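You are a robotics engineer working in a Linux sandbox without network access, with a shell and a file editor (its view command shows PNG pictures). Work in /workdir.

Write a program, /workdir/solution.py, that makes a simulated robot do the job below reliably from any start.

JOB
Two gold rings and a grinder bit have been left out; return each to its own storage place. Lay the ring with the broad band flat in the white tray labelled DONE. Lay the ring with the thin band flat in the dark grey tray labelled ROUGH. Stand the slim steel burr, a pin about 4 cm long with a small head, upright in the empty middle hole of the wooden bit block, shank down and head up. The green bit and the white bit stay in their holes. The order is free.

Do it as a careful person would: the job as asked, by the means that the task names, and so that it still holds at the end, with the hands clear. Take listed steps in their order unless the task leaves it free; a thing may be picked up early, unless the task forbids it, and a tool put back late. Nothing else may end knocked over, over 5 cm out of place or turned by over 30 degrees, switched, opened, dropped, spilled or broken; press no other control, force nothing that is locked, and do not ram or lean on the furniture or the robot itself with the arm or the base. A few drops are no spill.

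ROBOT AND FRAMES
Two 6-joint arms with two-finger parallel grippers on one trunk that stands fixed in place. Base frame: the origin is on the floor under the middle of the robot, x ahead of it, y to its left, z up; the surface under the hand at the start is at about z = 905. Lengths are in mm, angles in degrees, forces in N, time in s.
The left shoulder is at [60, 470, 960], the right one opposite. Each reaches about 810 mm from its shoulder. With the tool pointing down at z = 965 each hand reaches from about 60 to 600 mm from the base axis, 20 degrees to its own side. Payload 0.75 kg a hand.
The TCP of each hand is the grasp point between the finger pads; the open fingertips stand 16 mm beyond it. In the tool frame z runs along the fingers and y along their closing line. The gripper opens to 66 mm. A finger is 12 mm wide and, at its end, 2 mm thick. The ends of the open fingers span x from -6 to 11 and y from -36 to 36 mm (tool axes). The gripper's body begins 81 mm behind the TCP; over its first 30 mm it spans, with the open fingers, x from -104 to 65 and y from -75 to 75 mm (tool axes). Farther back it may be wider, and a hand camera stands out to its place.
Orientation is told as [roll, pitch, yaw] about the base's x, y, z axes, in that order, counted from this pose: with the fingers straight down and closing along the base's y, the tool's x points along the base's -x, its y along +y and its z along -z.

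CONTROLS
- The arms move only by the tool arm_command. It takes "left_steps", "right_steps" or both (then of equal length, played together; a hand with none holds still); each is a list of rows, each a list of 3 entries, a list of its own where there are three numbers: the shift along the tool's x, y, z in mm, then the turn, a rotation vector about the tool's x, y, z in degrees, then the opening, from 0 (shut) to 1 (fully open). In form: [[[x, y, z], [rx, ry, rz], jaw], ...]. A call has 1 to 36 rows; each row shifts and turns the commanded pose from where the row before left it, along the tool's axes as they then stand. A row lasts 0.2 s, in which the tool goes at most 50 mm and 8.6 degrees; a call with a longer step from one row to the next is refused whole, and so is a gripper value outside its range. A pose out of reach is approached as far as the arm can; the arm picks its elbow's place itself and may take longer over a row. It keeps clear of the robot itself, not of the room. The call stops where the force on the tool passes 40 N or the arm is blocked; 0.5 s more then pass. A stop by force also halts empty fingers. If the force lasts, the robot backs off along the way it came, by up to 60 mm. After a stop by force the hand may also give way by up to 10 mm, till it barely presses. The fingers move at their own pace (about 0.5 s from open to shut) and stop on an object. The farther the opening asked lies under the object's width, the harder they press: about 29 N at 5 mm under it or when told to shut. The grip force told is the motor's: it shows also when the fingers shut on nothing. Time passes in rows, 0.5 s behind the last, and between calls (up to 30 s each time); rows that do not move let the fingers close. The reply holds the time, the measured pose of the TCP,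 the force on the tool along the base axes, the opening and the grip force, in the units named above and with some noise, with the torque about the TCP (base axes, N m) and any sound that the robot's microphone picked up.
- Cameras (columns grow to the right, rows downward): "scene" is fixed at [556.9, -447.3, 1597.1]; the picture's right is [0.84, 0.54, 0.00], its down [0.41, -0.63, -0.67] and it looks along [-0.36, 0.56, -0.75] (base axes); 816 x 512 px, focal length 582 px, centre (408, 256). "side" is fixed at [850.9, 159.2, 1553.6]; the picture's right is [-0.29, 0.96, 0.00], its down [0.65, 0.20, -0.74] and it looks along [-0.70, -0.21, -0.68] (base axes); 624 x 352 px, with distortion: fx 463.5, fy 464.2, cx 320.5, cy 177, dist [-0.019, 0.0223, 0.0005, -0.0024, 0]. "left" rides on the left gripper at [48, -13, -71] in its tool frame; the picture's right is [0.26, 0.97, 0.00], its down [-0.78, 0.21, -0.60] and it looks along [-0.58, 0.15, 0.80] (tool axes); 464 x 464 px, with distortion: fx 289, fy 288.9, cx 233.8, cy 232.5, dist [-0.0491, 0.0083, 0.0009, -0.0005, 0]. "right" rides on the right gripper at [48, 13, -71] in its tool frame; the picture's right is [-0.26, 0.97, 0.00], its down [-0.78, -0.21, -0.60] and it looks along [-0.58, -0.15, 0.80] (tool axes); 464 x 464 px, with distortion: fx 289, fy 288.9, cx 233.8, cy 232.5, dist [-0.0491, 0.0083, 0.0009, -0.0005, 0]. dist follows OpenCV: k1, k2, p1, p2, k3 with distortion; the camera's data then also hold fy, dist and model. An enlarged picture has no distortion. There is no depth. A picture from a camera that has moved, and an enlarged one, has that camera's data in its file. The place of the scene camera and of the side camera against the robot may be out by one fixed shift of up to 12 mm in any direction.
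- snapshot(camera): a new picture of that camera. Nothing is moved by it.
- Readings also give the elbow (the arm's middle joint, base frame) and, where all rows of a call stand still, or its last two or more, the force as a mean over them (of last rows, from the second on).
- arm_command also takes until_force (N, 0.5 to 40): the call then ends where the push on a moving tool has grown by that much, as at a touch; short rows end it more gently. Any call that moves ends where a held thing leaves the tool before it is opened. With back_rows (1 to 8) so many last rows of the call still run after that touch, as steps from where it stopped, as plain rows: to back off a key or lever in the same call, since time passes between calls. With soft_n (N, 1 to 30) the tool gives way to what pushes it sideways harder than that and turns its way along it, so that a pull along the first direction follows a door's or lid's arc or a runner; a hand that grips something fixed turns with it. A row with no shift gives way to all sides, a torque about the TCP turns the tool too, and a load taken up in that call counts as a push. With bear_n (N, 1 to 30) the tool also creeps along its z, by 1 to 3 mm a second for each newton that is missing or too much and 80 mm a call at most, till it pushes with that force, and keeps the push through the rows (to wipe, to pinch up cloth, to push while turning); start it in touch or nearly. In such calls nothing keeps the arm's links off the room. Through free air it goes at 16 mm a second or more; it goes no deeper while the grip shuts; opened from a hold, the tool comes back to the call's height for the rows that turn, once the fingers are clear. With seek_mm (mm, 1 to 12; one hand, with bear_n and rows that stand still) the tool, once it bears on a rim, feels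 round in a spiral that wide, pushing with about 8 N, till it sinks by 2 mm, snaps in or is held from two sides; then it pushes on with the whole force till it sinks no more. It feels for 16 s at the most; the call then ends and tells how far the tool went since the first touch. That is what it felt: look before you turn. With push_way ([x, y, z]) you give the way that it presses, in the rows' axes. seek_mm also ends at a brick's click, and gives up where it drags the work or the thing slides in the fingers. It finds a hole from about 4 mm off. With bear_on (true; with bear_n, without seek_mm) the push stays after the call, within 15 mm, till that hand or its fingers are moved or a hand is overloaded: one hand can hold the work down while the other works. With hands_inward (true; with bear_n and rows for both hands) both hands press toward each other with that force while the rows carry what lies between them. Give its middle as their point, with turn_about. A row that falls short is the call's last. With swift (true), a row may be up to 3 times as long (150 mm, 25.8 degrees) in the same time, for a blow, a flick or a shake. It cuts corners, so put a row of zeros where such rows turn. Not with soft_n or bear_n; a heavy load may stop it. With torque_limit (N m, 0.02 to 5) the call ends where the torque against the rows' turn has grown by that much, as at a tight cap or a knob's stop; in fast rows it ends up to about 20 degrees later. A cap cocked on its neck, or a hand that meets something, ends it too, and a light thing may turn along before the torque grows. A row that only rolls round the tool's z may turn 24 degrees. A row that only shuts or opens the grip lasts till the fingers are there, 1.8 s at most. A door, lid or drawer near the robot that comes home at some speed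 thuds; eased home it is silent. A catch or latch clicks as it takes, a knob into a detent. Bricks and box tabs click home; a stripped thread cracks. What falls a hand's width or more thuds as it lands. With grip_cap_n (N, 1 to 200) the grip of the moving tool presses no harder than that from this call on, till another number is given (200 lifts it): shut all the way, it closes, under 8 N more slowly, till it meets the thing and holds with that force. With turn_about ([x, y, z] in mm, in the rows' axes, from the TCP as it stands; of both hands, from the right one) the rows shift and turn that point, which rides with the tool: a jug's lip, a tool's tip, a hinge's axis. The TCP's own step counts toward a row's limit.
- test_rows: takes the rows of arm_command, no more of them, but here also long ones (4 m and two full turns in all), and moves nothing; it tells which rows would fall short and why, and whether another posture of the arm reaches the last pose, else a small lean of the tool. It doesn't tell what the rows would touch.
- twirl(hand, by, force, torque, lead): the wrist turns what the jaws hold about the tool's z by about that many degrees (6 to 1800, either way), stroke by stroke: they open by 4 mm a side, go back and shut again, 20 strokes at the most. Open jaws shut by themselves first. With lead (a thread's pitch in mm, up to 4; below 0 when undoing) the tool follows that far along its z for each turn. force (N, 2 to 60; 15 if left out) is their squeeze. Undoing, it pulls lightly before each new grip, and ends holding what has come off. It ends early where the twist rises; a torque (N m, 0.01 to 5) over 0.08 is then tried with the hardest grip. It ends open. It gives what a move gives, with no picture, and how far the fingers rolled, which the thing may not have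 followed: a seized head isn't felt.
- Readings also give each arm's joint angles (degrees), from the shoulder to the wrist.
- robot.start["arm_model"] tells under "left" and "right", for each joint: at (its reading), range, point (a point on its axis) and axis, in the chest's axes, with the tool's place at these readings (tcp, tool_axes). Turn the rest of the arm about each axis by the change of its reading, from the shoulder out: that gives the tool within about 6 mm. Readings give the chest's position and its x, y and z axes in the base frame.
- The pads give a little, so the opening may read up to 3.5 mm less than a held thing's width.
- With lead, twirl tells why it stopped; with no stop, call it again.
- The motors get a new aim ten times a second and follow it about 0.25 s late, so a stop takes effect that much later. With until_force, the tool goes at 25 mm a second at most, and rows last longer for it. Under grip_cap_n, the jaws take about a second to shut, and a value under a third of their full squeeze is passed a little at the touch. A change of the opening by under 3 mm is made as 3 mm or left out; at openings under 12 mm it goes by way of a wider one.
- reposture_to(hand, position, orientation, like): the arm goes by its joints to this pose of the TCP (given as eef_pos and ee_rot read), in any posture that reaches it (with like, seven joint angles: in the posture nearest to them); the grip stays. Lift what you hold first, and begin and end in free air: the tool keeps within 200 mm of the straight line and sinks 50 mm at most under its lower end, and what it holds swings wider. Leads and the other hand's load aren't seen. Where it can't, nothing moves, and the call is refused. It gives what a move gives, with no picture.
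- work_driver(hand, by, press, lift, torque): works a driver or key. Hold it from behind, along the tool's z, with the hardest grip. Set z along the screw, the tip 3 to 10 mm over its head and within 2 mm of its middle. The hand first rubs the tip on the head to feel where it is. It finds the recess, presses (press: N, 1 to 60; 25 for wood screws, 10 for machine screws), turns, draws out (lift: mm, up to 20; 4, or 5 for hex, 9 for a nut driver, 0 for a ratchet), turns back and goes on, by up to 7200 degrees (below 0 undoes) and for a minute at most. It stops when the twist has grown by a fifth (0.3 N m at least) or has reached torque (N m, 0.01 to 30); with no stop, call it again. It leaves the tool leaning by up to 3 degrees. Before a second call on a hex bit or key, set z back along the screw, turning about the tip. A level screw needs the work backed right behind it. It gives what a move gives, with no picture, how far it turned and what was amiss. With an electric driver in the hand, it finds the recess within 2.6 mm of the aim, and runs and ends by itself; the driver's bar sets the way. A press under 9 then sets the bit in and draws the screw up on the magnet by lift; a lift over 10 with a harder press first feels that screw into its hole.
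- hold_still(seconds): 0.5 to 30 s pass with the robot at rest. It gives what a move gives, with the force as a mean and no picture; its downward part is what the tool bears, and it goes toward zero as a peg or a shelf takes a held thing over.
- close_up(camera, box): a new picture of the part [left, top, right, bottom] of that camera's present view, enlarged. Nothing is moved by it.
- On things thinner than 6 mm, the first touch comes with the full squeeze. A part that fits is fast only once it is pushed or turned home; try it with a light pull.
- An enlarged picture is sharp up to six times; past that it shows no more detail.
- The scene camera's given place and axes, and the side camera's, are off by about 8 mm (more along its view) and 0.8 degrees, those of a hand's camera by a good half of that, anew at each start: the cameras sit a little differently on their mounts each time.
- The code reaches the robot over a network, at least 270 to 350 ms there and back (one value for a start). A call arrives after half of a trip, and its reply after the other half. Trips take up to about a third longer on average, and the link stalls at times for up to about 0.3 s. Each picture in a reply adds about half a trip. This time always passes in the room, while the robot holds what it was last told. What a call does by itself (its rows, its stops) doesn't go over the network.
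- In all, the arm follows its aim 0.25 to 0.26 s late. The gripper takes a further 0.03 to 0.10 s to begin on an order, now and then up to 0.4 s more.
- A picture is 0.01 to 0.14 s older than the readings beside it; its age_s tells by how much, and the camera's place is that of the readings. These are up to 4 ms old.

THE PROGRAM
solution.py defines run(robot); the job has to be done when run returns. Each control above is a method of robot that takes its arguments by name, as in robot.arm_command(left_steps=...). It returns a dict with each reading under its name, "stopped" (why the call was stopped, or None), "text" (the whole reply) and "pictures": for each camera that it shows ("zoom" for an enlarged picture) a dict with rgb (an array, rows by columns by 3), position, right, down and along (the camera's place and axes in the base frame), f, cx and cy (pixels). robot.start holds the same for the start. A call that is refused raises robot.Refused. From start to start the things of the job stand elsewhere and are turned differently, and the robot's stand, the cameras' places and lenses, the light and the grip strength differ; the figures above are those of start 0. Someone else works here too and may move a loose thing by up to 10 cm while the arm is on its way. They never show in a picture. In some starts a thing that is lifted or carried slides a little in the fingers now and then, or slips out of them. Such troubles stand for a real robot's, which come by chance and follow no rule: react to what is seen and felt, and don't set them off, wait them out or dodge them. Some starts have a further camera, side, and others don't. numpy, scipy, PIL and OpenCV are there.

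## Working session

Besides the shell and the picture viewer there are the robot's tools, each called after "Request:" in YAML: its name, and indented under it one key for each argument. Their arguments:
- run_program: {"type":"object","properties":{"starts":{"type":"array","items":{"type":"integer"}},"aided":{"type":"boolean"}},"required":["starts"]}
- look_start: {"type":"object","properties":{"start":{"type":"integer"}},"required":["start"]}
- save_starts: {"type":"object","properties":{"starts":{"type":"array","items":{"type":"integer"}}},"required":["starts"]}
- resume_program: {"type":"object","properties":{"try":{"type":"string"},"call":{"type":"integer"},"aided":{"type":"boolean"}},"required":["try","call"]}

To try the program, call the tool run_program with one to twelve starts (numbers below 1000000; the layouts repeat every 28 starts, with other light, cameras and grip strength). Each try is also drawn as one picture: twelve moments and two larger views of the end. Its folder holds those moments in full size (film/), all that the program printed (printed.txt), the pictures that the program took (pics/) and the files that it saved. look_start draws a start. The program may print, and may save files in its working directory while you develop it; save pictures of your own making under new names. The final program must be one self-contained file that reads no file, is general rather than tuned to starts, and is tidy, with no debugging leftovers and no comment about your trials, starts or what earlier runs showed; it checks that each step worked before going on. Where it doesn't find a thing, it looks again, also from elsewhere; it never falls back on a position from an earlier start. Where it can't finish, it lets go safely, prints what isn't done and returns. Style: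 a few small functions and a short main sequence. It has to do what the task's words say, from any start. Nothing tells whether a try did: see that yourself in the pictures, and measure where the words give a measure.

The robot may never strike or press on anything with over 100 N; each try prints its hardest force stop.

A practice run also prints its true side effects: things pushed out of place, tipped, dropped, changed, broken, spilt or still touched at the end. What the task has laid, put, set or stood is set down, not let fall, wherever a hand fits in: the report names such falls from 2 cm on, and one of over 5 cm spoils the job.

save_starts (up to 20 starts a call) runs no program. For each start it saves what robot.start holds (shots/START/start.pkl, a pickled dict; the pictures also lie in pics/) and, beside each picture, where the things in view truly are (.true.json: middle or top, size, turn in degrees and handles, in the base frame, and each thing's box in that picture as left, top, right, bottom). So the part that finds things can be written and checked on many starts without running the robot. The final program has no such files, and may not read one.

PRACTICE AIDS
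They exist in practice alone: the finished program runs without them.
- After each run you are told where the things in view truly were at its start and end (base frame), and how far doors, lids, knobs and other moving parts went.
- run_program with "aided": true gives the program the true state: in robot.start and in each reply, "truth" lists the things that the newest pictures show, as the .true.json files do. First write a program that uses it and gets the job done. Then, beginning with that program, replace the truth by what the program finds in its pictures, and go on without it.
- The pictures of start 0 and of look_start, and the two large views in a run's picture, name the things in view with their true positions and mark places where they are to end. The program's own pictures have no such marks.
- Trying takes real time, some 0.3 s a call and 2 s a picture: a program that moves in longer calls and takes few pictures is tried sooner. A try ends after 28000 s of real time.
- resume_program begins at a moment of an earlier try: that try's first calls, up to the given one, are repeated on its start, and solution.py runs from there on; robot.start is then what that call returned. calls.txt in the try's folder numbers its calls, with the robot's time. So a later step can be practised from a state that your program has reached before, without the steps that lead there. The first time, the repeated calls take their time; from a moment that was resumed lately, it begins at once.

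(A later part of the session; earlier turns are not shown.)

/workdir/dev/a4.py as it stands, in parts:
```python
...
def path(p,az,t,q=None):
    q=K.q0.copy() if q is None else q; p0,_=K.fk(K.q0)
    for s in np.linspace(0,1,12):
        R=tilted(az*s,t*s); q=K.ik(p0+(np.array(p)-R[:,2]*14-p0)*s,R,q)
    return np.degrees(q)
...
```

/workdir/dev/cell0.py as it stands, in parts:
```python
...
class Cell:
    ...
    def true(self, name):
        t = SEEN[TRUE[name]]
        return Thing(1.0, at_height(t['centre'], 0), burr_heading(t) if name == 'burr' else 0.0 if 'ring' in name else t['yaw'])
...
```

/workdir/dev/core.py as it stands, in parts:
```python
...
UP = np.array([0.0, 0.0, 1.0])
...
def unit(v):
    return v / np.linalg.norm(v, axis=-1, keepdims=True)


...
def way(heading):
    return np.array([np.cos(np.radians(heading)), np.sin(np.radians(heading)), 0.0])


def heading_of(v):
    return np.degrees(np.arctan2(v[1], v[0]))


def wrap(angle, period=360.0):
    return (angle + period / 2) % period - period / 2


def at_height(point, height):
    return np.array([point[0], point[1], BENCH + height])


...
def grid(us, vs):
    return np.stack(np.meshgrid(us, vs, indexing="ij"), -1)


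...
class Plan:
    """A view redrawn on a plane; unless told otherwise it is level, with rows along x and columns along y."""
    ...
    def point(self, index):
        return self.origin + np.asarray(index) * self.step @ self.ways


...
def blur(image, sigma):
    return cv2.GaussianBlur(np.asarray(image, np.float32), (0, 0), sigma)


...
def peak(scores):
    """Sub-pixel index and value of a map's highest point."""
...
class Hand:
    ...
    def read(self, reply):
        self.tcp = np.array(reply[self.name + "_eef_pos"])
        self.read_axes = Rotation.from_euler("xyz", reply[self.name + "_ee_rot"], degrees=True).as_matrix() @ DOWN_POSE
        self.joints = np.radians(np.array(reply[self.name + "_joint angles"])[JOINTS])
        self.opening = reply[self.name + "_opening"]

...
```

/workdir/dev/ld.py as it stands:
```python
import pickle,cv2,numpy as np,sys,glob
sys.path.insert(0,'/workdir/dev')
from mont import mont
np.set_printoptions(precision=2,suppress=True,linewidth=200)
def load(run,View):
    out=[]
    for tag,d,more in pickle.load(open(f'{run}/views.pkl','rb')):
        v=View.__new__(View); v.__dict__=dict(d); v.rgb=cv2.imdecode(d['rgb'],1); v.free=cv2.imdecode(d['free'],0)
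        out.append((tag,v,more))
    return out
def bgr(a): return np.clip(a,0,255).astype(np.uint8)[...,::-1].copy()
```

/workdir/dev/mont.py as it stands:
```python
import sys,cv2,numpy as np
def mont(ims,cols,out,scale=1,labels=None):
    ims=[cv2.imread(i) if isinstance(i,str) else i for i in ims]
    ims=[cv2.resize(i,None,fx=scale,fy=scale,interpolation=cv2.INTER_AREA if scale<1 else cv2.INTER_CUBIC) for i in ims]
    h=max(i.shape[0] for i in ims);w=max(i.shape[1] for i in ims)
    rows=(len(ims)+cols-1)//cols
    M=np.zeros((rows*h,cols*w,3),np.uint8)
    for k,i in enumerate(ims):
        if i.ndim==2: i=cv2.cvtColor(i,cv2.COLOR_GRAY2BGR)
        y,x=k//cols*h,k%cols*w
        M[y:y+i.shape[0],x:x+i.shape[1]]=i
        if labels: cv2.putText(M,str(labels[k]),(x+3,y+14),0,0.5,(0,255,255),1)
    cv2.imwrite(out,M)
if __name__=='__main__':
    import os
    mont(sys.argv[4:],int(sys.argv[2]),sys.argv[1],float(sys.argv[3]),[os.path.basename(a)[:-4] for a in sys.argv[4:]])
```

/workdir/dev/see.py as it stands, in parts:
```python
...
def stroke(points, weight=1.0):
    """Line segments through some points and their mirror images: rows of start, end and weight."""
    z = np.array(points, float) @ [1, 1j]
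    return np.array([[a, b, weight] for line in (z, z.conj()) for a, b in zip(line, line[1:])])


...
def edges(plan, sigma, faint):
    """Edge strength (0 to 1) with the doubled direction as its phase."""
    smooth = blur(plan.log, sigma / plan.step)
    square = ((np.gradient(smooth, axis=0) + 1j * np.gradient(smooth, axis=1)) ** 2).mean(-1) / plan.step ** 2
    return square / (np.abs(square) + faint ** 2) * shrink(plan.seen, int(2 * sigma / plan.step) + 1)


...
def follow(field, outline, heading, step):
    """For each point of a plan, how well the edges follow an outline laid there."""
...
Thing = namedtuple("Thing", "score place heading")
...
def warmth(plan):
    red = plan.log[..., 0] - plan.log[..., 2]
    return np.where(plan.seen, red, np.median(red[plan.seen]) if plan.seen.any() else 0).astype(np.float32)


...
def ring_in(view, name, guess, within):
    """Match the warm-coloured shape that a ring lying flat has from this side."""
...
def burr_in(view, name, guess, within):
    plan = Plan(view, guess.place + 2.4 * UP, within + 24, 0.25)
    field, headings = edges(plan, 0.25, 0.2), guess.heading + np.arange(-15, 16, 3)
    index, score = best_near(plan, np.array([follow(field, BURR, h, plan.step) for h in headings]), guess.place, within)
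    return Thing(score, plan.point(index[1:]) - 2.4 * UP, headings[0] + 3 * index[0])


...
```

View /workdir/out/m1.png

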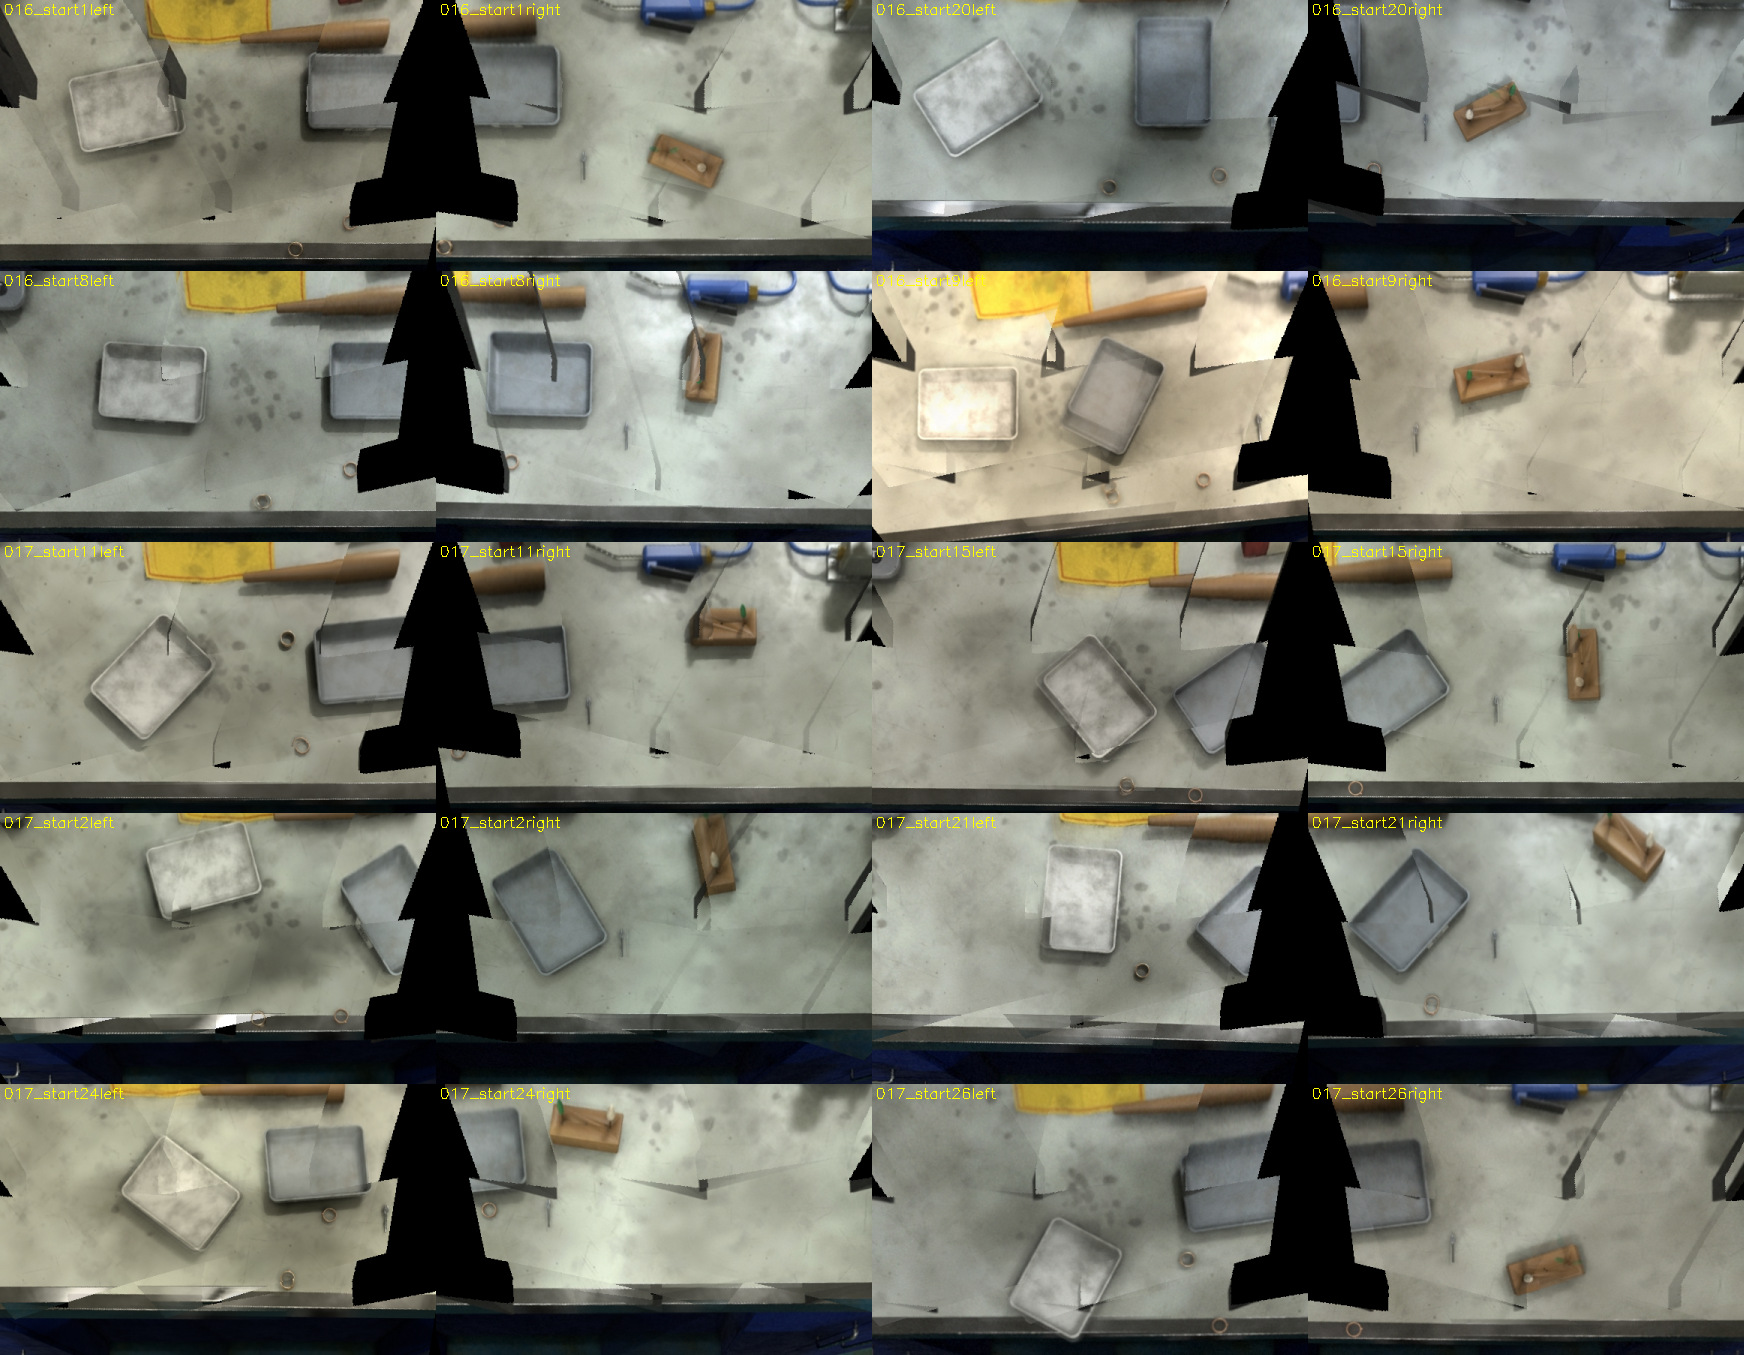

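```bash
cd /workdir && cat > dev/b2.py <<'E'
import sys; sys.path.insert(0,'/workdir/dev')
from ld import *
say=lambda *a:None
exec(open('/workdir/dev/core.py').read()); exec(open('/workdir/dev/see.py').read())
runs=sorted(glob.glob('/workdir/runs/017_start*'))
ims=[];lab=[]
for r in runs:
    for k,(t,v,m) in enumerate(load(r,View)):
        if t=='close' and 'ring' in m['name']:
            g=Thing(*m['guess']); a=ring_in(v,'broad ring',g,30); b=ring_in(v,'thin ring',g,30); c=max(a,b,key=lambda t:t.score)
            w=unit((c.place-v.place)*[1,1,0])
            p=Plan(v,c.place+2*w,18,0.2,np.array([-w,np.cross(w,UP)]))
            ims.append(bgr(p.rgb)); lab.append(f"{r.split('start')[-1]} {m['name'][0]} {a.score:.2f} {b.score:.2f}")
mont(ims,9,'/workdir/out/m1.png',1,lab)
E
python3 dev/b2.py
```

```text
(no output)
```

View /workdir/out/m1.png

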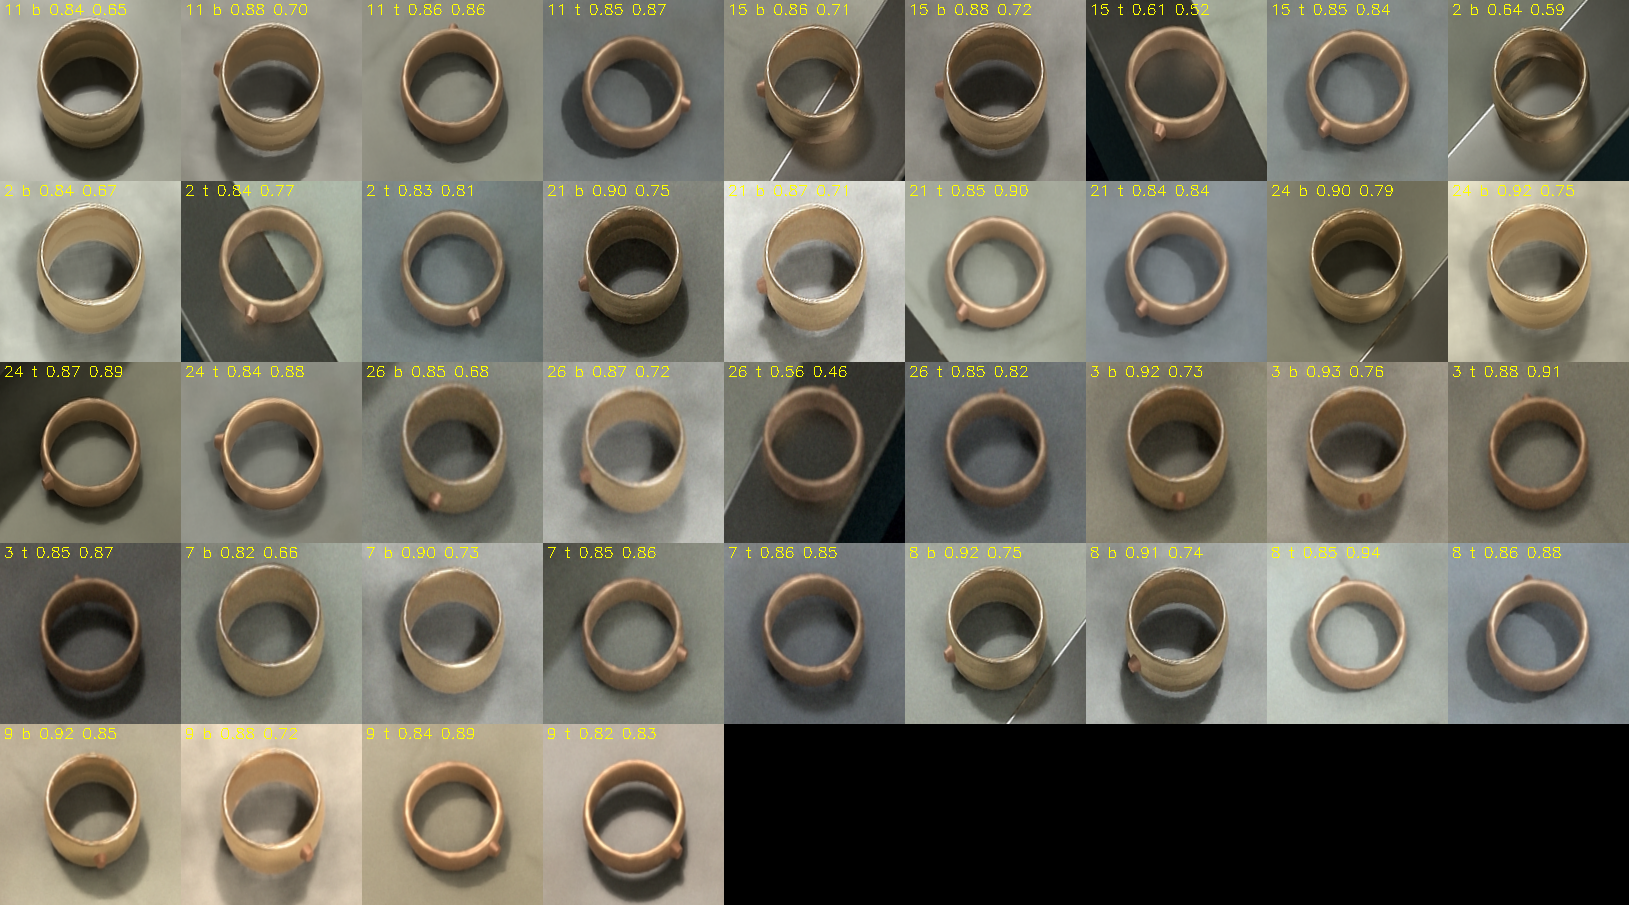

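```bash
cd /workdir && cat > dev/b3.py <<'E'
import sys; sys.path.insert(0,'/workdir/dev')
from ld import *
say=lambda *a:None
exec(open('/workdir/dev/core.py').read()); exec(open('/workdir/dev/see.py').read())
runs=sorted(glob.glob('/workdir/runs/01[67]_start*'))
def shape_of(slant,h,step,r=8.8,t=0.7):
    spots = grid(*[np.arange(-18, 18.1, step)] * 2)
    return np.any([np.abs(np.linalg.norm(spots - z * slant, axis=-1) - r) < t for z in np.linspace(0.3,h-0.3, 12)], 0)
def grad(a,s): 
    a=blur(a,s); return np.dstack(np.gradient(a))
H=np.arange(2.5,8.1,0.5)
res={'b':[],'t':[]}
for r in runs:
    for k,(t,v,m) in enumerate(load(r,View)):
        if t=='close' and 'ring' in m['name']:
            g=Thing(*m['guess']); c=ring_in(v,m['name'],g,30)
            p=Plan(v,c.place,24,0.25); slant=(c.place-v.place)[:2]/(v.place-c.place)[2]
            W=warmth(p); lin=((p.rgb[...,0]-p.rgb[...,2]*np.exp(np.median(W)))).astype(np.float32)
            out=[]
            for f in (lambda s:cv2.matchTemplate(blur(W,1),blur(s,1),cv2.TM_CCOEFF_NORMED), lambda s:cv2.matchTemplate(blur(lin,1),blur(s,1),cv2.TM_CCOEFF_NORMED),
                      lambda s:cv2.matchTemplate(grad(W,2),grad(s,2),cv2.TM_CCORR_NORMED),lambda s:cv2.matchTemplate(grad(lin,2),grad(s,2),cv2.TM_CCORR_NORMED)):
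                sc=np.array([f(shape_of(slant,h,0.25)).max() for h in H]); i,top=peak(sc); out+= [2.5+0.5*i[0],top]
            res[m['name'][0]].append(out)
            print(r[-7:],m['name'][0],np.array(out),round(np.linalg.norm(slant),2))
for k in res: print(k,np.min(res[k],0),np.median(res[k],0),np.max(res[k],0))
E
python3 dev/b3.py | sort -k2,2 | awk 'NR%2==0 || /^[bt] /'
```

```text
t [3.58 0.59 3.32 0.59 3.11 0.42 3.24 0.64] [4.   0.92 4.03 0.89 3.67 0.83 3.84 0.78] [8.   0.97 6.3  0.98 6.2  0.94 4.46 0.95]
b [5.25 0.61 5.12 0.78 4.68 0.46 4.83 0.59] [6.57 0.91 6.51 0.92 6.25 0.77 6.31 0.77] [8.   0.93 8.   0.95 8.   0.86 8.   0.9 ]
_start1 b [8.   0.61 8.   0.78 8.   0.46 8.   0.64] 0.83
_start2 b [8.   0.64 8.   0.8  5.27 0.48 5.97 0.71] 0.78
_start3 b [6.57 0.92 6.55 0.93 6.21 0.77 6.18 0.77] 0.92
_start7 b [7.57 0.88 8.   0.86 7.42 0.63 8.   0.59] 0.95
_start8 b [6.33 0.93 6.37 0.92 6.25 0.82 6.32 0.78] 0.88
_start8 b [6.41 0.93 6.4  0.92 6.3  0.81 6.31 0.78] 0.88
_start9 b [5.33 0.92 5.13 0.95 4.78 0.86 4.94 0.89] 0.66
_start9 b [5.41 0.92 5.13 0.95 4.68 0.86 4.89 0.89] 0.66
_start9 b [5.46 0.93 5.16 0.95 4.82 0.86 4.98 0.9 ] 0.66
_start9 b [5.7  0.92 5.56 0.95 5.18 0.84 5.35 0.88] 0.75
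start11 b [6.74 0.91 6.78 0.9  6.75 0.71 6.76 0.69] 0.92
start15 b [6.45 0.9  6.6  0.89 6.39 0.77 6.45 0.71] 0.93
start20 b [6.81 0.9  6.55 0.91 6.63 0.72 6.41 0.74] 0.86
start21 b [6.59 0.89 6.51 0.9  6.45 0.69 6.4  0.71] 0.9
start24 b [6.43 0.93 6.36 0.94 6.29 0.79 6.27 0.8 ] 0.9
start26 b [6.64 0.9  6.78 0.9  6.51 0.72 6.48 0.7 ] 0.86
_start1 t [3.81 0.96 3.62 0.96 3.52 0.9  3.53 0.92] 0.85
_start2 t [4.25 0.89 4.26 0.87 4.07 0.74 4.13 0.71] 0.93
_start3 t [3.9  0.92 4.26 0.89 3.59 0.83 4.02 0.72] 0.92
_start7 t [4.03 0.91 4.03 0.9  3.83 0.82 3.84 0.79] 0.91
_start8 t [3.66 0.95 3.43 0.96 3.42 0.9  3.24 0.92] 0.88
_start8 t [3.71 0.97 3.74 0.97 3.49 0.93 3.59 0.94] 0.87
_start9 t [3.58 0.91 3.34 0.59 3.13 0.83 3.35 0.78] 0.72
_start9 t [3.62 0.92 3.32 0.6  3.27 0.84 3.38 0.79] 0.72
_start9 t [3.67 0.89 3.44 0.65 3.34 0.79 3.46 0.68] 0.72
_start9 t [3.68 0.91 3.33 0.61 3.32 0.83 3.4  0.76] 0.72
_start9 t [4.14 0.93 4.08 0.94 3.55 0.83 3.9  0.86] 0.75
start11 t [4.17 0.92 4.01 0.89 3.92 0.83 3.89 0.77] 0.9
start15 t [8.   0.63 4.85 0.86 4.69 0.52 3.83 0.78] 0.91
start20 t [4.13 0.87 4.36 0.84 3.62 0.71 4.01 0.64] 0.86
start21 t [4.19 0.91 4.12 0.89 3.87 0.79 3.99 0.75] 0.88
start24 t [4.43 0.93 4.06 0.94 3.9  0.85 3.87 0.88] 0.86
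start26 t [8.   0.59 6.3  0.82 6.2  0.42 4.39 0.69] 0.89
```

```bash
cd /workdir && cat > dev/b4.py <<'E'
import sys; sys.path.insert(0,'/workdir/dev')
from ld import *
say=lambda *a:None
exec(open('/workdir/dev/core.py').read()); exec(open('/workdir/dev/see.py').read())
runs=sorted(glob.glob('/workdir/runs/017_start*'))
ims=[];lab=[]
for r in runs:
    n=0
    for k,(t,v,m) in enumerate(load(r,View)):
        if t=='close' and m['name']=='burr' and m['truth']['steel burr bit']['tilt'] in range(70,110):
            n+=1
            if n>4: break
            g=Thing(*m['guess']); a=burr_in(v,'burr',g,15); b=burr_in(v,'burr',g._replace(heading=g.heading+180),15)
            p=Plan(v,a.place+2.4*UP,(10,28),0.16,np.array([way(a.heading+90),way(a.heading)]))
            ims.append(bgr(p.rgb*1.2)); lab.append(f"{r.split('start')[-1]}:{k} {a.score:.2f} {b.score:.2f} h{a.heading:.0f} v{heading_of(a.place-v.place):.0f}")
mont(ims,4,'/workdir/out/m1.png',1.1,lab)
E
python3 dev/b4.py
```

```text
(no output)
```

View /workdir/out/m1.png

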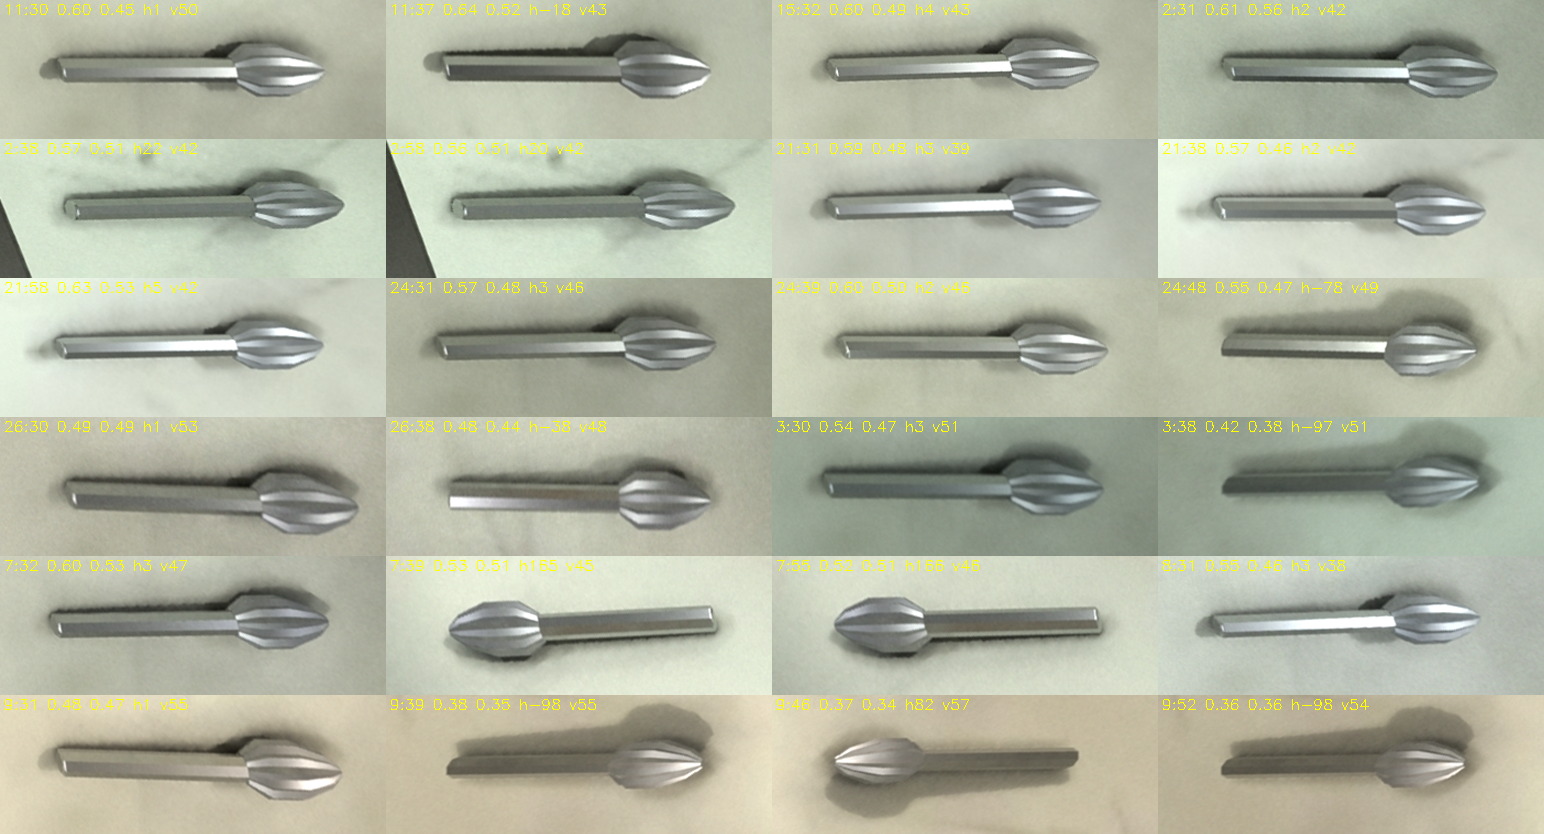

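```bash
cd /workdir && cat > dev/b5.py <<'E'
import sys; sys.path.insert(0,'/workdir/dev')
from ld import *
say=lambda *a:None
exec(open('/workdir/dev/core.py').read()); exec(open('/workdir/dev/see.py').read())
runs=sorted(glob.glob('/workdir/runs/01[67]_start*'))
ims=[];lab=[];R={}
def ends(v,a,sig,faint):
    p=Plan(v,a.place+2.4*UP,(22,6),0.15,np.array([way(a.heading),way(a.heading+90)]))
    e=np.abs(edges(p,sig,faint)); x=(np.arange(e.shape[0])*0.15-22)
    w=e.sum(1)*0.15
    return np.log(w[(x>8)&(x<16)].mean()/w[(x<-8)&(x>-16)].mean()),e
for r in runs:
    for k,(t,v,m) in enumerate(load(r,View)):
        if t in('close','wide','sight') and m['name']=='burr' and m['truth']['steel burr bit']['tilt'] in range(70,110):
            g=Thing(*m['guess']); a=max((burr_in(v,'burr',g._replace(heading=g.heading+d),15) for d in ((0,) if t!='wide' else range(0,180,30))),key=lambda t:t.score)
            o=[ends(v,a,s,f)[0] for s,f in ((0.15,0.2),(0.15,0.4),(0.25,0.15),(0.25,0.3))]
            print(r[-7:],k,t,round(a.score,2),round(a.heading),np.array(o))
E
python3 dev/b5.py > out/b5.txt; wc -l out/b5.txt; python3 - <<'E'
import re,numpy as np
for t in ('close','wide','sight'):
    L=[l for l in open('/workdir/out/b5.txt') if f' {t} ' in l]
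    A=np.array([[float(x) for x in l.split('[')[1].strip(']\n').split()] for l in L])
    print(t,len(L),np.percentile(np.abs(A),[0,10,50],axis=0).round(2).tolist())
    for l,a in zip(L,A):
        if np.abs(a).min()<0.2 or (a.min()<0 and t!='wide'): print('  ',l.strip())
E
```

```text
164 out/b5.txt
close 36 [[0.21, 0.05, 0.15, 0.0], [0.31, 0.29, 0.22, 0.21], [0.44, 0.45, 0.4, 0.37]]
   _start9 81 close 0.59 133 [ 0.21  0.05  0.15 -0.01]
   _start9 89 close 0.61 134 [ 0.22  0.07  0.16 -0.  ]
   _start7 39 close 0.53 165 [-0.31 -0.31 -0.32 -0.34]
   _start7 55 close 0.52 166 [-0.35 -0.32 -0.35 -0.36]
   _start9 46 close 0.37 82 [-0.27 -0.32 -0.2  -0.17]
wide 27 [[0.34, 0.21, 0.22, 0.17], [0.36, 0.34, 0.28, 0.27], [0.44, 0.48, 0.39, 0.41]]
   start11 36 wide 0.59 -18 [0.37 0.21 0.33 0.17]
sight 101 [[0.2, 0.05, 0.08, 0.03], [0.28, 0.26, 0.24, 0.21], [0.44, 0.49, 0.36, 0.4]]
   start20 26 sight 0.52 -2 [0.25 0.17 0.23 0.16]
   start11 38 sight 0.57 -18 [0.37 0.2  0.3  0.12]
   start11 39 sight 0.5 -18 [ 0.21  0.05  0.15 -0.03]
   start15 33 sight 0.48 4 [0.27 0.24 0.14 0.08]
   start21 59 sight 0.51 2 [0.34 0.3  0.25 0.18]
   start26 39 sight 0.46 -39 [0.32 0.21 0.29 0.13]
   _start7 40 sight 0.31 159 [-0.29 -0.18 -0.32 -0.16]
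   _start7 41 sight 0.42 163 [-0.44 -0.51 -0.48 -0.52]
   _start7 42 sight 0.42 163 [-0.49 -0.6  -0.53 -0.64]
   _start7 43 sight 0.41 163 [-0.47 -0.58 -0.52 -0.62]
   _start7 56 sight 0.3 166 [-0.5  -0.44 -0.53 -0.4 ]
   _start7 57 sight 0.41 163 [-0.51 -0.6  -0.54 -0.61]
   _start8 32 sight 0.48 0 [0.21 0.25 0.08 0.08]
   _start9 47 sight 0.29 83 [-0.37 -0.56 -0.28 -0.4 ]
   _start9 55 sight 0.53 -100 [0.25 0.46 0.17 0.37]
   _start9 69 sight 0.45 -119 [0.25 0.29 0.18 0.21]
   _start9 75 sight 0.5 -121 [0.22 0.36 0.18 0.28]
   _start9 79 sight 0.53 -120 [0.2  0.17 0.18 0.12]
```

```bash
cd /workdir && cat > dev/spot.py <<'E'
def box(half_x, half_y, cut):
    return stroke([(half_x, 0), (half_x, half_y - cut), (half_x - cut, half_y), (cut - half_x, half_y), (-half_x, half_y - cut), (-half_x, 0)])


TRAY_RIM, BLOCK_EDGE = box(69, 49, 6), box(45, 20, 1)
ROD = np.vstack([stroke([(-18, 2), (18, 2)]), stroke([(-18, 7.5), (18, 7.5)], -0.6)] + [stroke([(25 * end, 2), (40 * end, 2)], -1) for end in (-1, 1)])


def summits(plan, scores, headings, apart, count=4):
    """The best few places, each with its heading, in a stack of score maps."""
    things, scores = [], np.array(scores)
    for _ in range(count):
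        index, score = peak(scores)
        things.append(Thing(score, plan.point(index[1:]), np.interp(index[0], range(len(headings)), headings)))
        scores[:, np.linalg.norm(plan.points - things[-1].place, axis=-1) < apart] = -1
    return things


def spot_trays(view, middle, half):
    plan, headings = Plan(view, at_height(middle, 15), np.add(half, 90), 1.5), range(-3, 184, 3)
    field = edges(plan, 1.5, 0.02)
    return summits(plan, [follow(field, TRAY_RIM, h, plan.step) for h in headings], headings, 90, 2)


def spot_block(view, middle, half):
    plan, headings = Plan(view, at_height(middle, 20), np.add(half, 50), 1.0), range(-4, 185, 4)
    field, red = edges(plan, 1.0, 0.03), warmth(plan)
    wood = blur(np.clip((red - np.median(red)) / 0.4, 0, 1), 10)
    return summits(plan, [follow(field, BLOCK_EDGE, h, plan.step) * wood for h in headings], headings, 60, 2)


def spot_burr(view, middle, half):
    plan, headings = Plan(view, at_height(middle, 2), np.add(half, 40), 0.8), range(-10, 191, 10)
    field = edges(plan, 0.7, 0.04)
    return summits(plan, [follow(field, ROD, h, plan.step) for h in headings], headings, 30)


def spot_rings(view, middle, half):
    plan = Plan(view, at_height(middle, 2.5), np.add(half, 15), 0.8)
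    shape = np.abs(np.linalg.norm(grid(*[np.arange(-16, 16.1, plan.step)] * 2), axis=-1) - 8.7) < 1.5
    scores = cv2.matchTemplate(blur(warmth(plan), 1) + 0.02 * (-1.0) ** np.indices(plan.seen.shape).sum(0).astype(np.float32), blur(shape, 1), cv2.TM_CCOEFF_NORMED)
    return summits(plan, [np.pad(scores, len(shape) // 2)], [0], 20)
E
cat > dev/b6.py <<'E'
import sys,time; sys.path.insert(0,'/workdir/dev')
from ld import *
say=lambda *a:None
exec(open('/workdir/dev/core.py').read()); exec(open('/workdir/dev/see.py').read()); exec(open('/workdir/dev/spot.py').read())
runs=sorted(glob.glob('/workdir/runs/01[67]_start*'))
kind=sys.argv[1]; f=globals()['spot_'+kind]
names={'trays':['white ring tray','grey ring tray'],'block':['wooden bit block'],'burr':['steel burr bit'],'rings':['broad cast ring','rough ring']}[kind]
import json
for r in runs:
    n=int(r.split('start')[-1]); T={}
    for p in glob.glob(f'/workdir/shots/{n}/pics/*.true.json'):
        T.update({t['name']:t for t in json.load(open(p))['things'] if 'centre' in t})
    L=[(v,m) for t,v,m in load(r,View) if t=='survey'][:8]; T={**L[-1][1]['truth'],**T}
    t0=time.time(); c=sorted(((t,k) for k,(v,m) in enumerate(L) for t in f(v,np.array([390,v.tcp[1],0]),(190,220))),key=lambda t:-t[0].score)
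    s=f'{r[-7:]} {time.time()-t0:.1f}s '
    false=[t for t,k in c if all(np.linalg.norm(t.place[:2]-T[n]['centre'][:2])>28 for n in names)]
    for n in names:
        hits=[(t,k) for t,k in c if np.linalg.norm(t.place[:2]-T[n]['centre'][:2])<=28]
        s+=f"| {[round(float(t.score),2) for t,k in hits[:4]]} "+(f"d{(hits[0][0].place[:2]-T[n]['centre'][:2]).round()} a{wrap(hits[0][0].heading-T[n]['yaw'],180 if kind!='burr' else 90):.0f} " if hits else '')
    print(s,'| F',' '.join(f'{t.score:.2f}@{t.place[0]:.0f},{t.place[1]:.0f}' for t in false[:3]))
E
(python3 dev/b6.py trays; python3 dev/b6.py rings) > out/a.txt & (python3 dev/b6.py block; python3 dev/b6.py burr) > out/b.txt; wait; cat out/a.txt out/b.txt
```

```text
_start1 13.2s | [0.64, 0.61] d[-3. -2.] a1 | [0.5, 0.49, 0.41, 0.33] d[4. 7.] a-2  | F 0.48@584,167 0.47@561,223 0.45@559,237
start20 12.8s | [0.69, 0.67] d[2. 1.] a1 | [0.77, 0.42] d[-2. -6.] a0  | F 0.53@217,265 0.46@215,101 0.45@597,-200
_start8 12.2s | [0.69, 0.63, 0.57] d[-5.  7.] a-0 | [0.8, 0.52] d[ 8. -9.] a-2  | F 0.51@295,-68 0.48@286,295 0.47@575,118
_start9 12.6s | [0.57] d[ -9. -11.] a7 | [0.65] d[-13.   8.] a5  | F 0.54@536,319 0.48@557,238 0.47@585,-373
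start11 12.9s | [0.87, 0.66, 0.46] d[-0. -4.] a1 | [0.55, 0.49] d[ 1. -6.] a1  | F 0.49@587,172 0.48@579,158 0.47@525,-242
start15 13.0s | [0.66, 0.52] d[-4.  2.] a0 | [0.53, 0.36] d[-2. -2.] a0  | F 0.50@556,120 0.47@582,121 0.47@551,189
_start2 12.4s | [0.69, 0.58, 0.47] d[-5. 13.] a0 | [0.88, 0.5, 0.44] d[-0.  4.] a-0  | F 0.41@592,-287 0.39@235,-368 0.39@219,-233
start21 12.2s | [0.65, 0.49] d[-12.   3.] a-2 | [0.84, 0.57] d[-8.  0.] a1  | F 0.52@580,191 0.49@590,122 0.45@582,-294
start24 12.2s | [0.68, 0.55, 0.44] d[-5.  4.] a0 | [0.64, 0.38] d[-22.  14.] a-2  | F 0.52@610,261 0.47@595,-192 0.44@473,78
start26 12.4s | [0.54, 0.5, 0.47, 0.34] d[ 3. -8.] a2 | [0.42] d[ 8. 13.] a-1  | F 0.46@560,-241 0.45@542,-235 0.44@586,232
_start3 10.2s | [0.68, 0.58, 0.57] d[-3.  1.] a0 | [0.82, 0.6] d[-1. -2.] a1  | F 0.48@579,226 0.46@593,-403 0.46@547,-190
_start7 10.1s | [0.69, 0.63, 0.53] d[ -4. -10.] a-0 | [0.5, 0.47, 0.36] d[5. 3.] a-1  | F 0.47@586,163 0.45@573,152 0.43@548,-242
_start8 10.3s | [0.69, 0.63, 0.57] d[-5.  7.] a-0 | [0.82, 0.52] d[ 8. -9.] a-1  | F 0.51@295,-68 0.48@286,295 0.46@576,119
_start9 10.7s | [0.57] d[ -8. -11.] a7 | [0.67] d[-12.   8.] a5  | F 0.51@538,319 0.49@559,238 0.47@533,-183
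_start1 1.2s | [0.75, 0.61] d[-4.  4.] a42 | [0.67, 0.36] d[-6.  4.] a3  | F 0.47@520,61 0.41@519,83 0.39@343,-269
start20 1.1s | [0.9, 0.8, 0.69] d[-2. -4.] a-75 | [0.89, 0.86, 0.65] d[-3. -6.] a-22  | F 0.43@204,76 0.42@234,-456 0.41@216,167
_start8 0.7s | [0.88, 0.85, 0.82] d[-0.  3.] a-66 | [0.89, 0.75] d[-0.  2.] a-64  | F 0.46@486,-269 0.43@519,57 0.41@482,-267
_start9 0.9s | [0.85, 0.75] d[-9. 18.] a41 | [0.86] d[ 2. 27.] a6  | F 0.43@454,-167 0.43@409,-164 0.42@528,45
start11 1.0s | [0.84, 0.74] d[-2. -4.] a15 | [0.87, 0.65, 0.63] d[-3. -6.] a54  | F 0.44@426,-320 0.44@424,-254 0.42@526,37
start15 0.9s | [0.88, 0.84] d[-11.   3.] a-37 | [0.89, 0.66] d[-7.  9.] a-46  | F 0.40@448,-263 0.39@440,-269 0.39@436,-271
_start2 1.0s | [0.85, 0.41] d[1. 3.] a30 | [0.91] d[3. 6.] a-38  | F 0.44@570,15 0.44@556,-266 0.43@211,-99
start21 0.9s | [0.9, 0.83] d[-6.  7.] a-63 | [0.88, 0.68] d[-4. -1.] a-14  | F 0.48@558,56 0.41@209,-100 0.40@215,-152
start24 1.1s | [0.86, 0.64] d[-6. 10.] a13 | [0.89, 0.87, 0.85, 0.39] d[1. 1.] a-79  | F 0.43@548,153 0.42@277,102 0.40@207,171
start26 1.0s | [0.85, 0.8] d[ 8. -6.] a71 | [0.81, 0.6] d[ 8. -9.] a83  | F 0.46@540,54 0.40@536,94 0.40@320,-195
_start3 0.7s | [0.85, 0.74] d[ 1. -4.] a45 | [0.89, 0.87, 0.51] d[-1.  0.] a40  | F 0.43@493,-207 0.43@523,147 0.40@522,113
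_start7 0.7s | [0.87, 0.41] d[-7. -8.] a82 | [0.9, 0.88, 0.82, 0.39] d[4. 2.] a-16  | F 0.42@384,59 0.41@525,45 0.41@523,66
_start8 0.7s | [0.88, 0.86, 0.8] d[-0.  3.] a-66 | [0.9, 0.74] d[-0.  2.] a-64  | F 0.47@487,-270 0.43@519,56 0.41@470,-265
_start9 0.8s | [0.85, 0.74] d[-8. 18.] a41 | [0.87] d[ 3. 27.] a6  | F 0.46@409,-163 0.42@529,44 0.39@515,131
_start1 31.1s | [0.74, 0.74, 0.58] d[2. 0.] a1  | F 0.48@508,11 0.45@523,166 0.43@581,154
start20 29.4s | [0.67, 0.61] d[-1. -3.] a-0  | F 0.41@587,306 0.40@576,208 0.39@598,314
_start8 29.0s | []  | F 0.47@403,-257 0.44@525,126 0.43@547,208
_start9 27.4s | [0.79, 0.66] d[1. 6.] a-0  | F 0.46@600,440 0.43@582,330 0.42@577,211
start11 26.2s | [0.33] d[-3.  4.] a1  | F 0.48@414,-285 0.45@528,162 0.42@485,-0
start15 24.1s | [0.58, 0.54, 0.41] d[-5. -3.] a-0  | F 0.43@520,126 0.42@571,90 0.41@567,218
_start2 22.6s | [0.63, 0.61, 0.35, 0.34] d[-3.  6.] a-1  | F 0.48@558,-40 0.44@588,211 0.42@588,209
start21 24.1s | [0.62, 0.56] d[0. 5.] a1  | F 0.41@549,221 0.40@583,204 0.38@566,203
start24 21.6s | [0.69, 0.68] d[-1.  3.] a-0  | F 0.43@558,56 0.41@583,311 0.39@532,285
start26 24.8s | [0.72, 0.32, 0.31] d[2. 5.] a-0  | F 0.52@524,16 0.42@559,257 0.41@558,273
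_start3 22.7s | [0.68, 0.49, 0.45, 0.17] d[2. 3.] a-0  | F 0.41@516,290 0.40@526,211 0.39@583,286
_start7 22.5s | [0.74, 0.7, 0.44] d[3. 3.] a-0  | F 0.48@514,6 0.47@550,246 0.43@529,157
_start8 25.8s | []  | F 0.48@403,-257 0.43@525,126 0.42@547,208
_start9 27.5s | [0.78, 0.65] d[1. 5.] a-0  | F 0.47@604,441 0.42@579,211 0.41@550,348
_start1 14.1s | []  | F 1.00@546,-429 0.95@567,-254 0.91@594,28
start20 13.9s | []  | F 1.03@602,166 1.00@582,-168 0.97@588,-386
_start8 13.8s | []  | F 1.12@372,13 1.07@541,-270 1.04@538,-463
_start9 13.2s | []  | F 1.11@544,-375 1.05@589,106 1.05@567,-197
start11 14.1s | []  | F 1.11@552,-405 1.05@526,-427 1.01@600,18
start15 14.1s | []  | F 1.03@534,-480 0.97@469,-266 0.97@533,-262
_start2 13.8s | []  | F 1.12@595,78 1.01@597,-263 1.00@592,-261
start21 14.3s | []  | F 1.02@593,74 0.98@582,-473 0.93@595,70
start24 14.2s | []  | F 1.07@563,-75 1.01@594,174 0.94@577,186
start26 14.1s | []  | F 0.99@581,-253 0.98@559,-432 0.96@262,216
_start3 14.6s | []  | F 0.97@566,-202 0.97@587,-508 0.97@605,-509
_start7 14.2s | []  | F 1.06@541,-431 1.00@565,-258 0.95@597,12
_start8 14.2s | []  | F 1.11@372,13 1.05@543,-272 1.05@538,-463
_start9 14.1s | []  | F 1.10@566,-198 1.04@591,106 1.03@547,-376
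```

```bash
cd /workdir && cat > dev/b7.py <<'E'
import sys,time; sys.path.insert(0,'/workdir/dev')
from ld import *
say=lambda *a:None
exec(open('/workdir/dev/core.py').read()); exec(open('/workdir/dev/see.py').read()); exec(open('/workdir/dev/spot.py').read())
ims=[];lab=[]
for n in (26,8,11,9):
    L=load(f'/workdir/runs/017_start{n}',View); S=[(v,m) for t,v,m in L if t=='survey'][:8]; T=S[-1][1]['truth']
    for name,z in (('white ring tray',15),('grey ring tray',15),('wooden bit block',20)):
        c=at_height(T[name]['centre'],z); y=T[name]['yaw']
        ps=[Plan(v,c,(65,90),0.66,np.array([way(y+90),way(y)])) for v,m in S]
        for k in np.argsort([-p.seen.mean()+np.linalg.norm(v.place-c)/2000 for p,(v,m) in zip(ps,S)])[:2]:
            p=ps[k]; im=bgr(p.rgb); im[~p.seen]//=2; im[~p.seen,2]+=60; ims.append(im); lab.append(f'{n} {k}')
mont(ims,6,'/workdir/out/m1.png',1,lab)
E
python3 dev/b7.py
```

```text
(no output)
```

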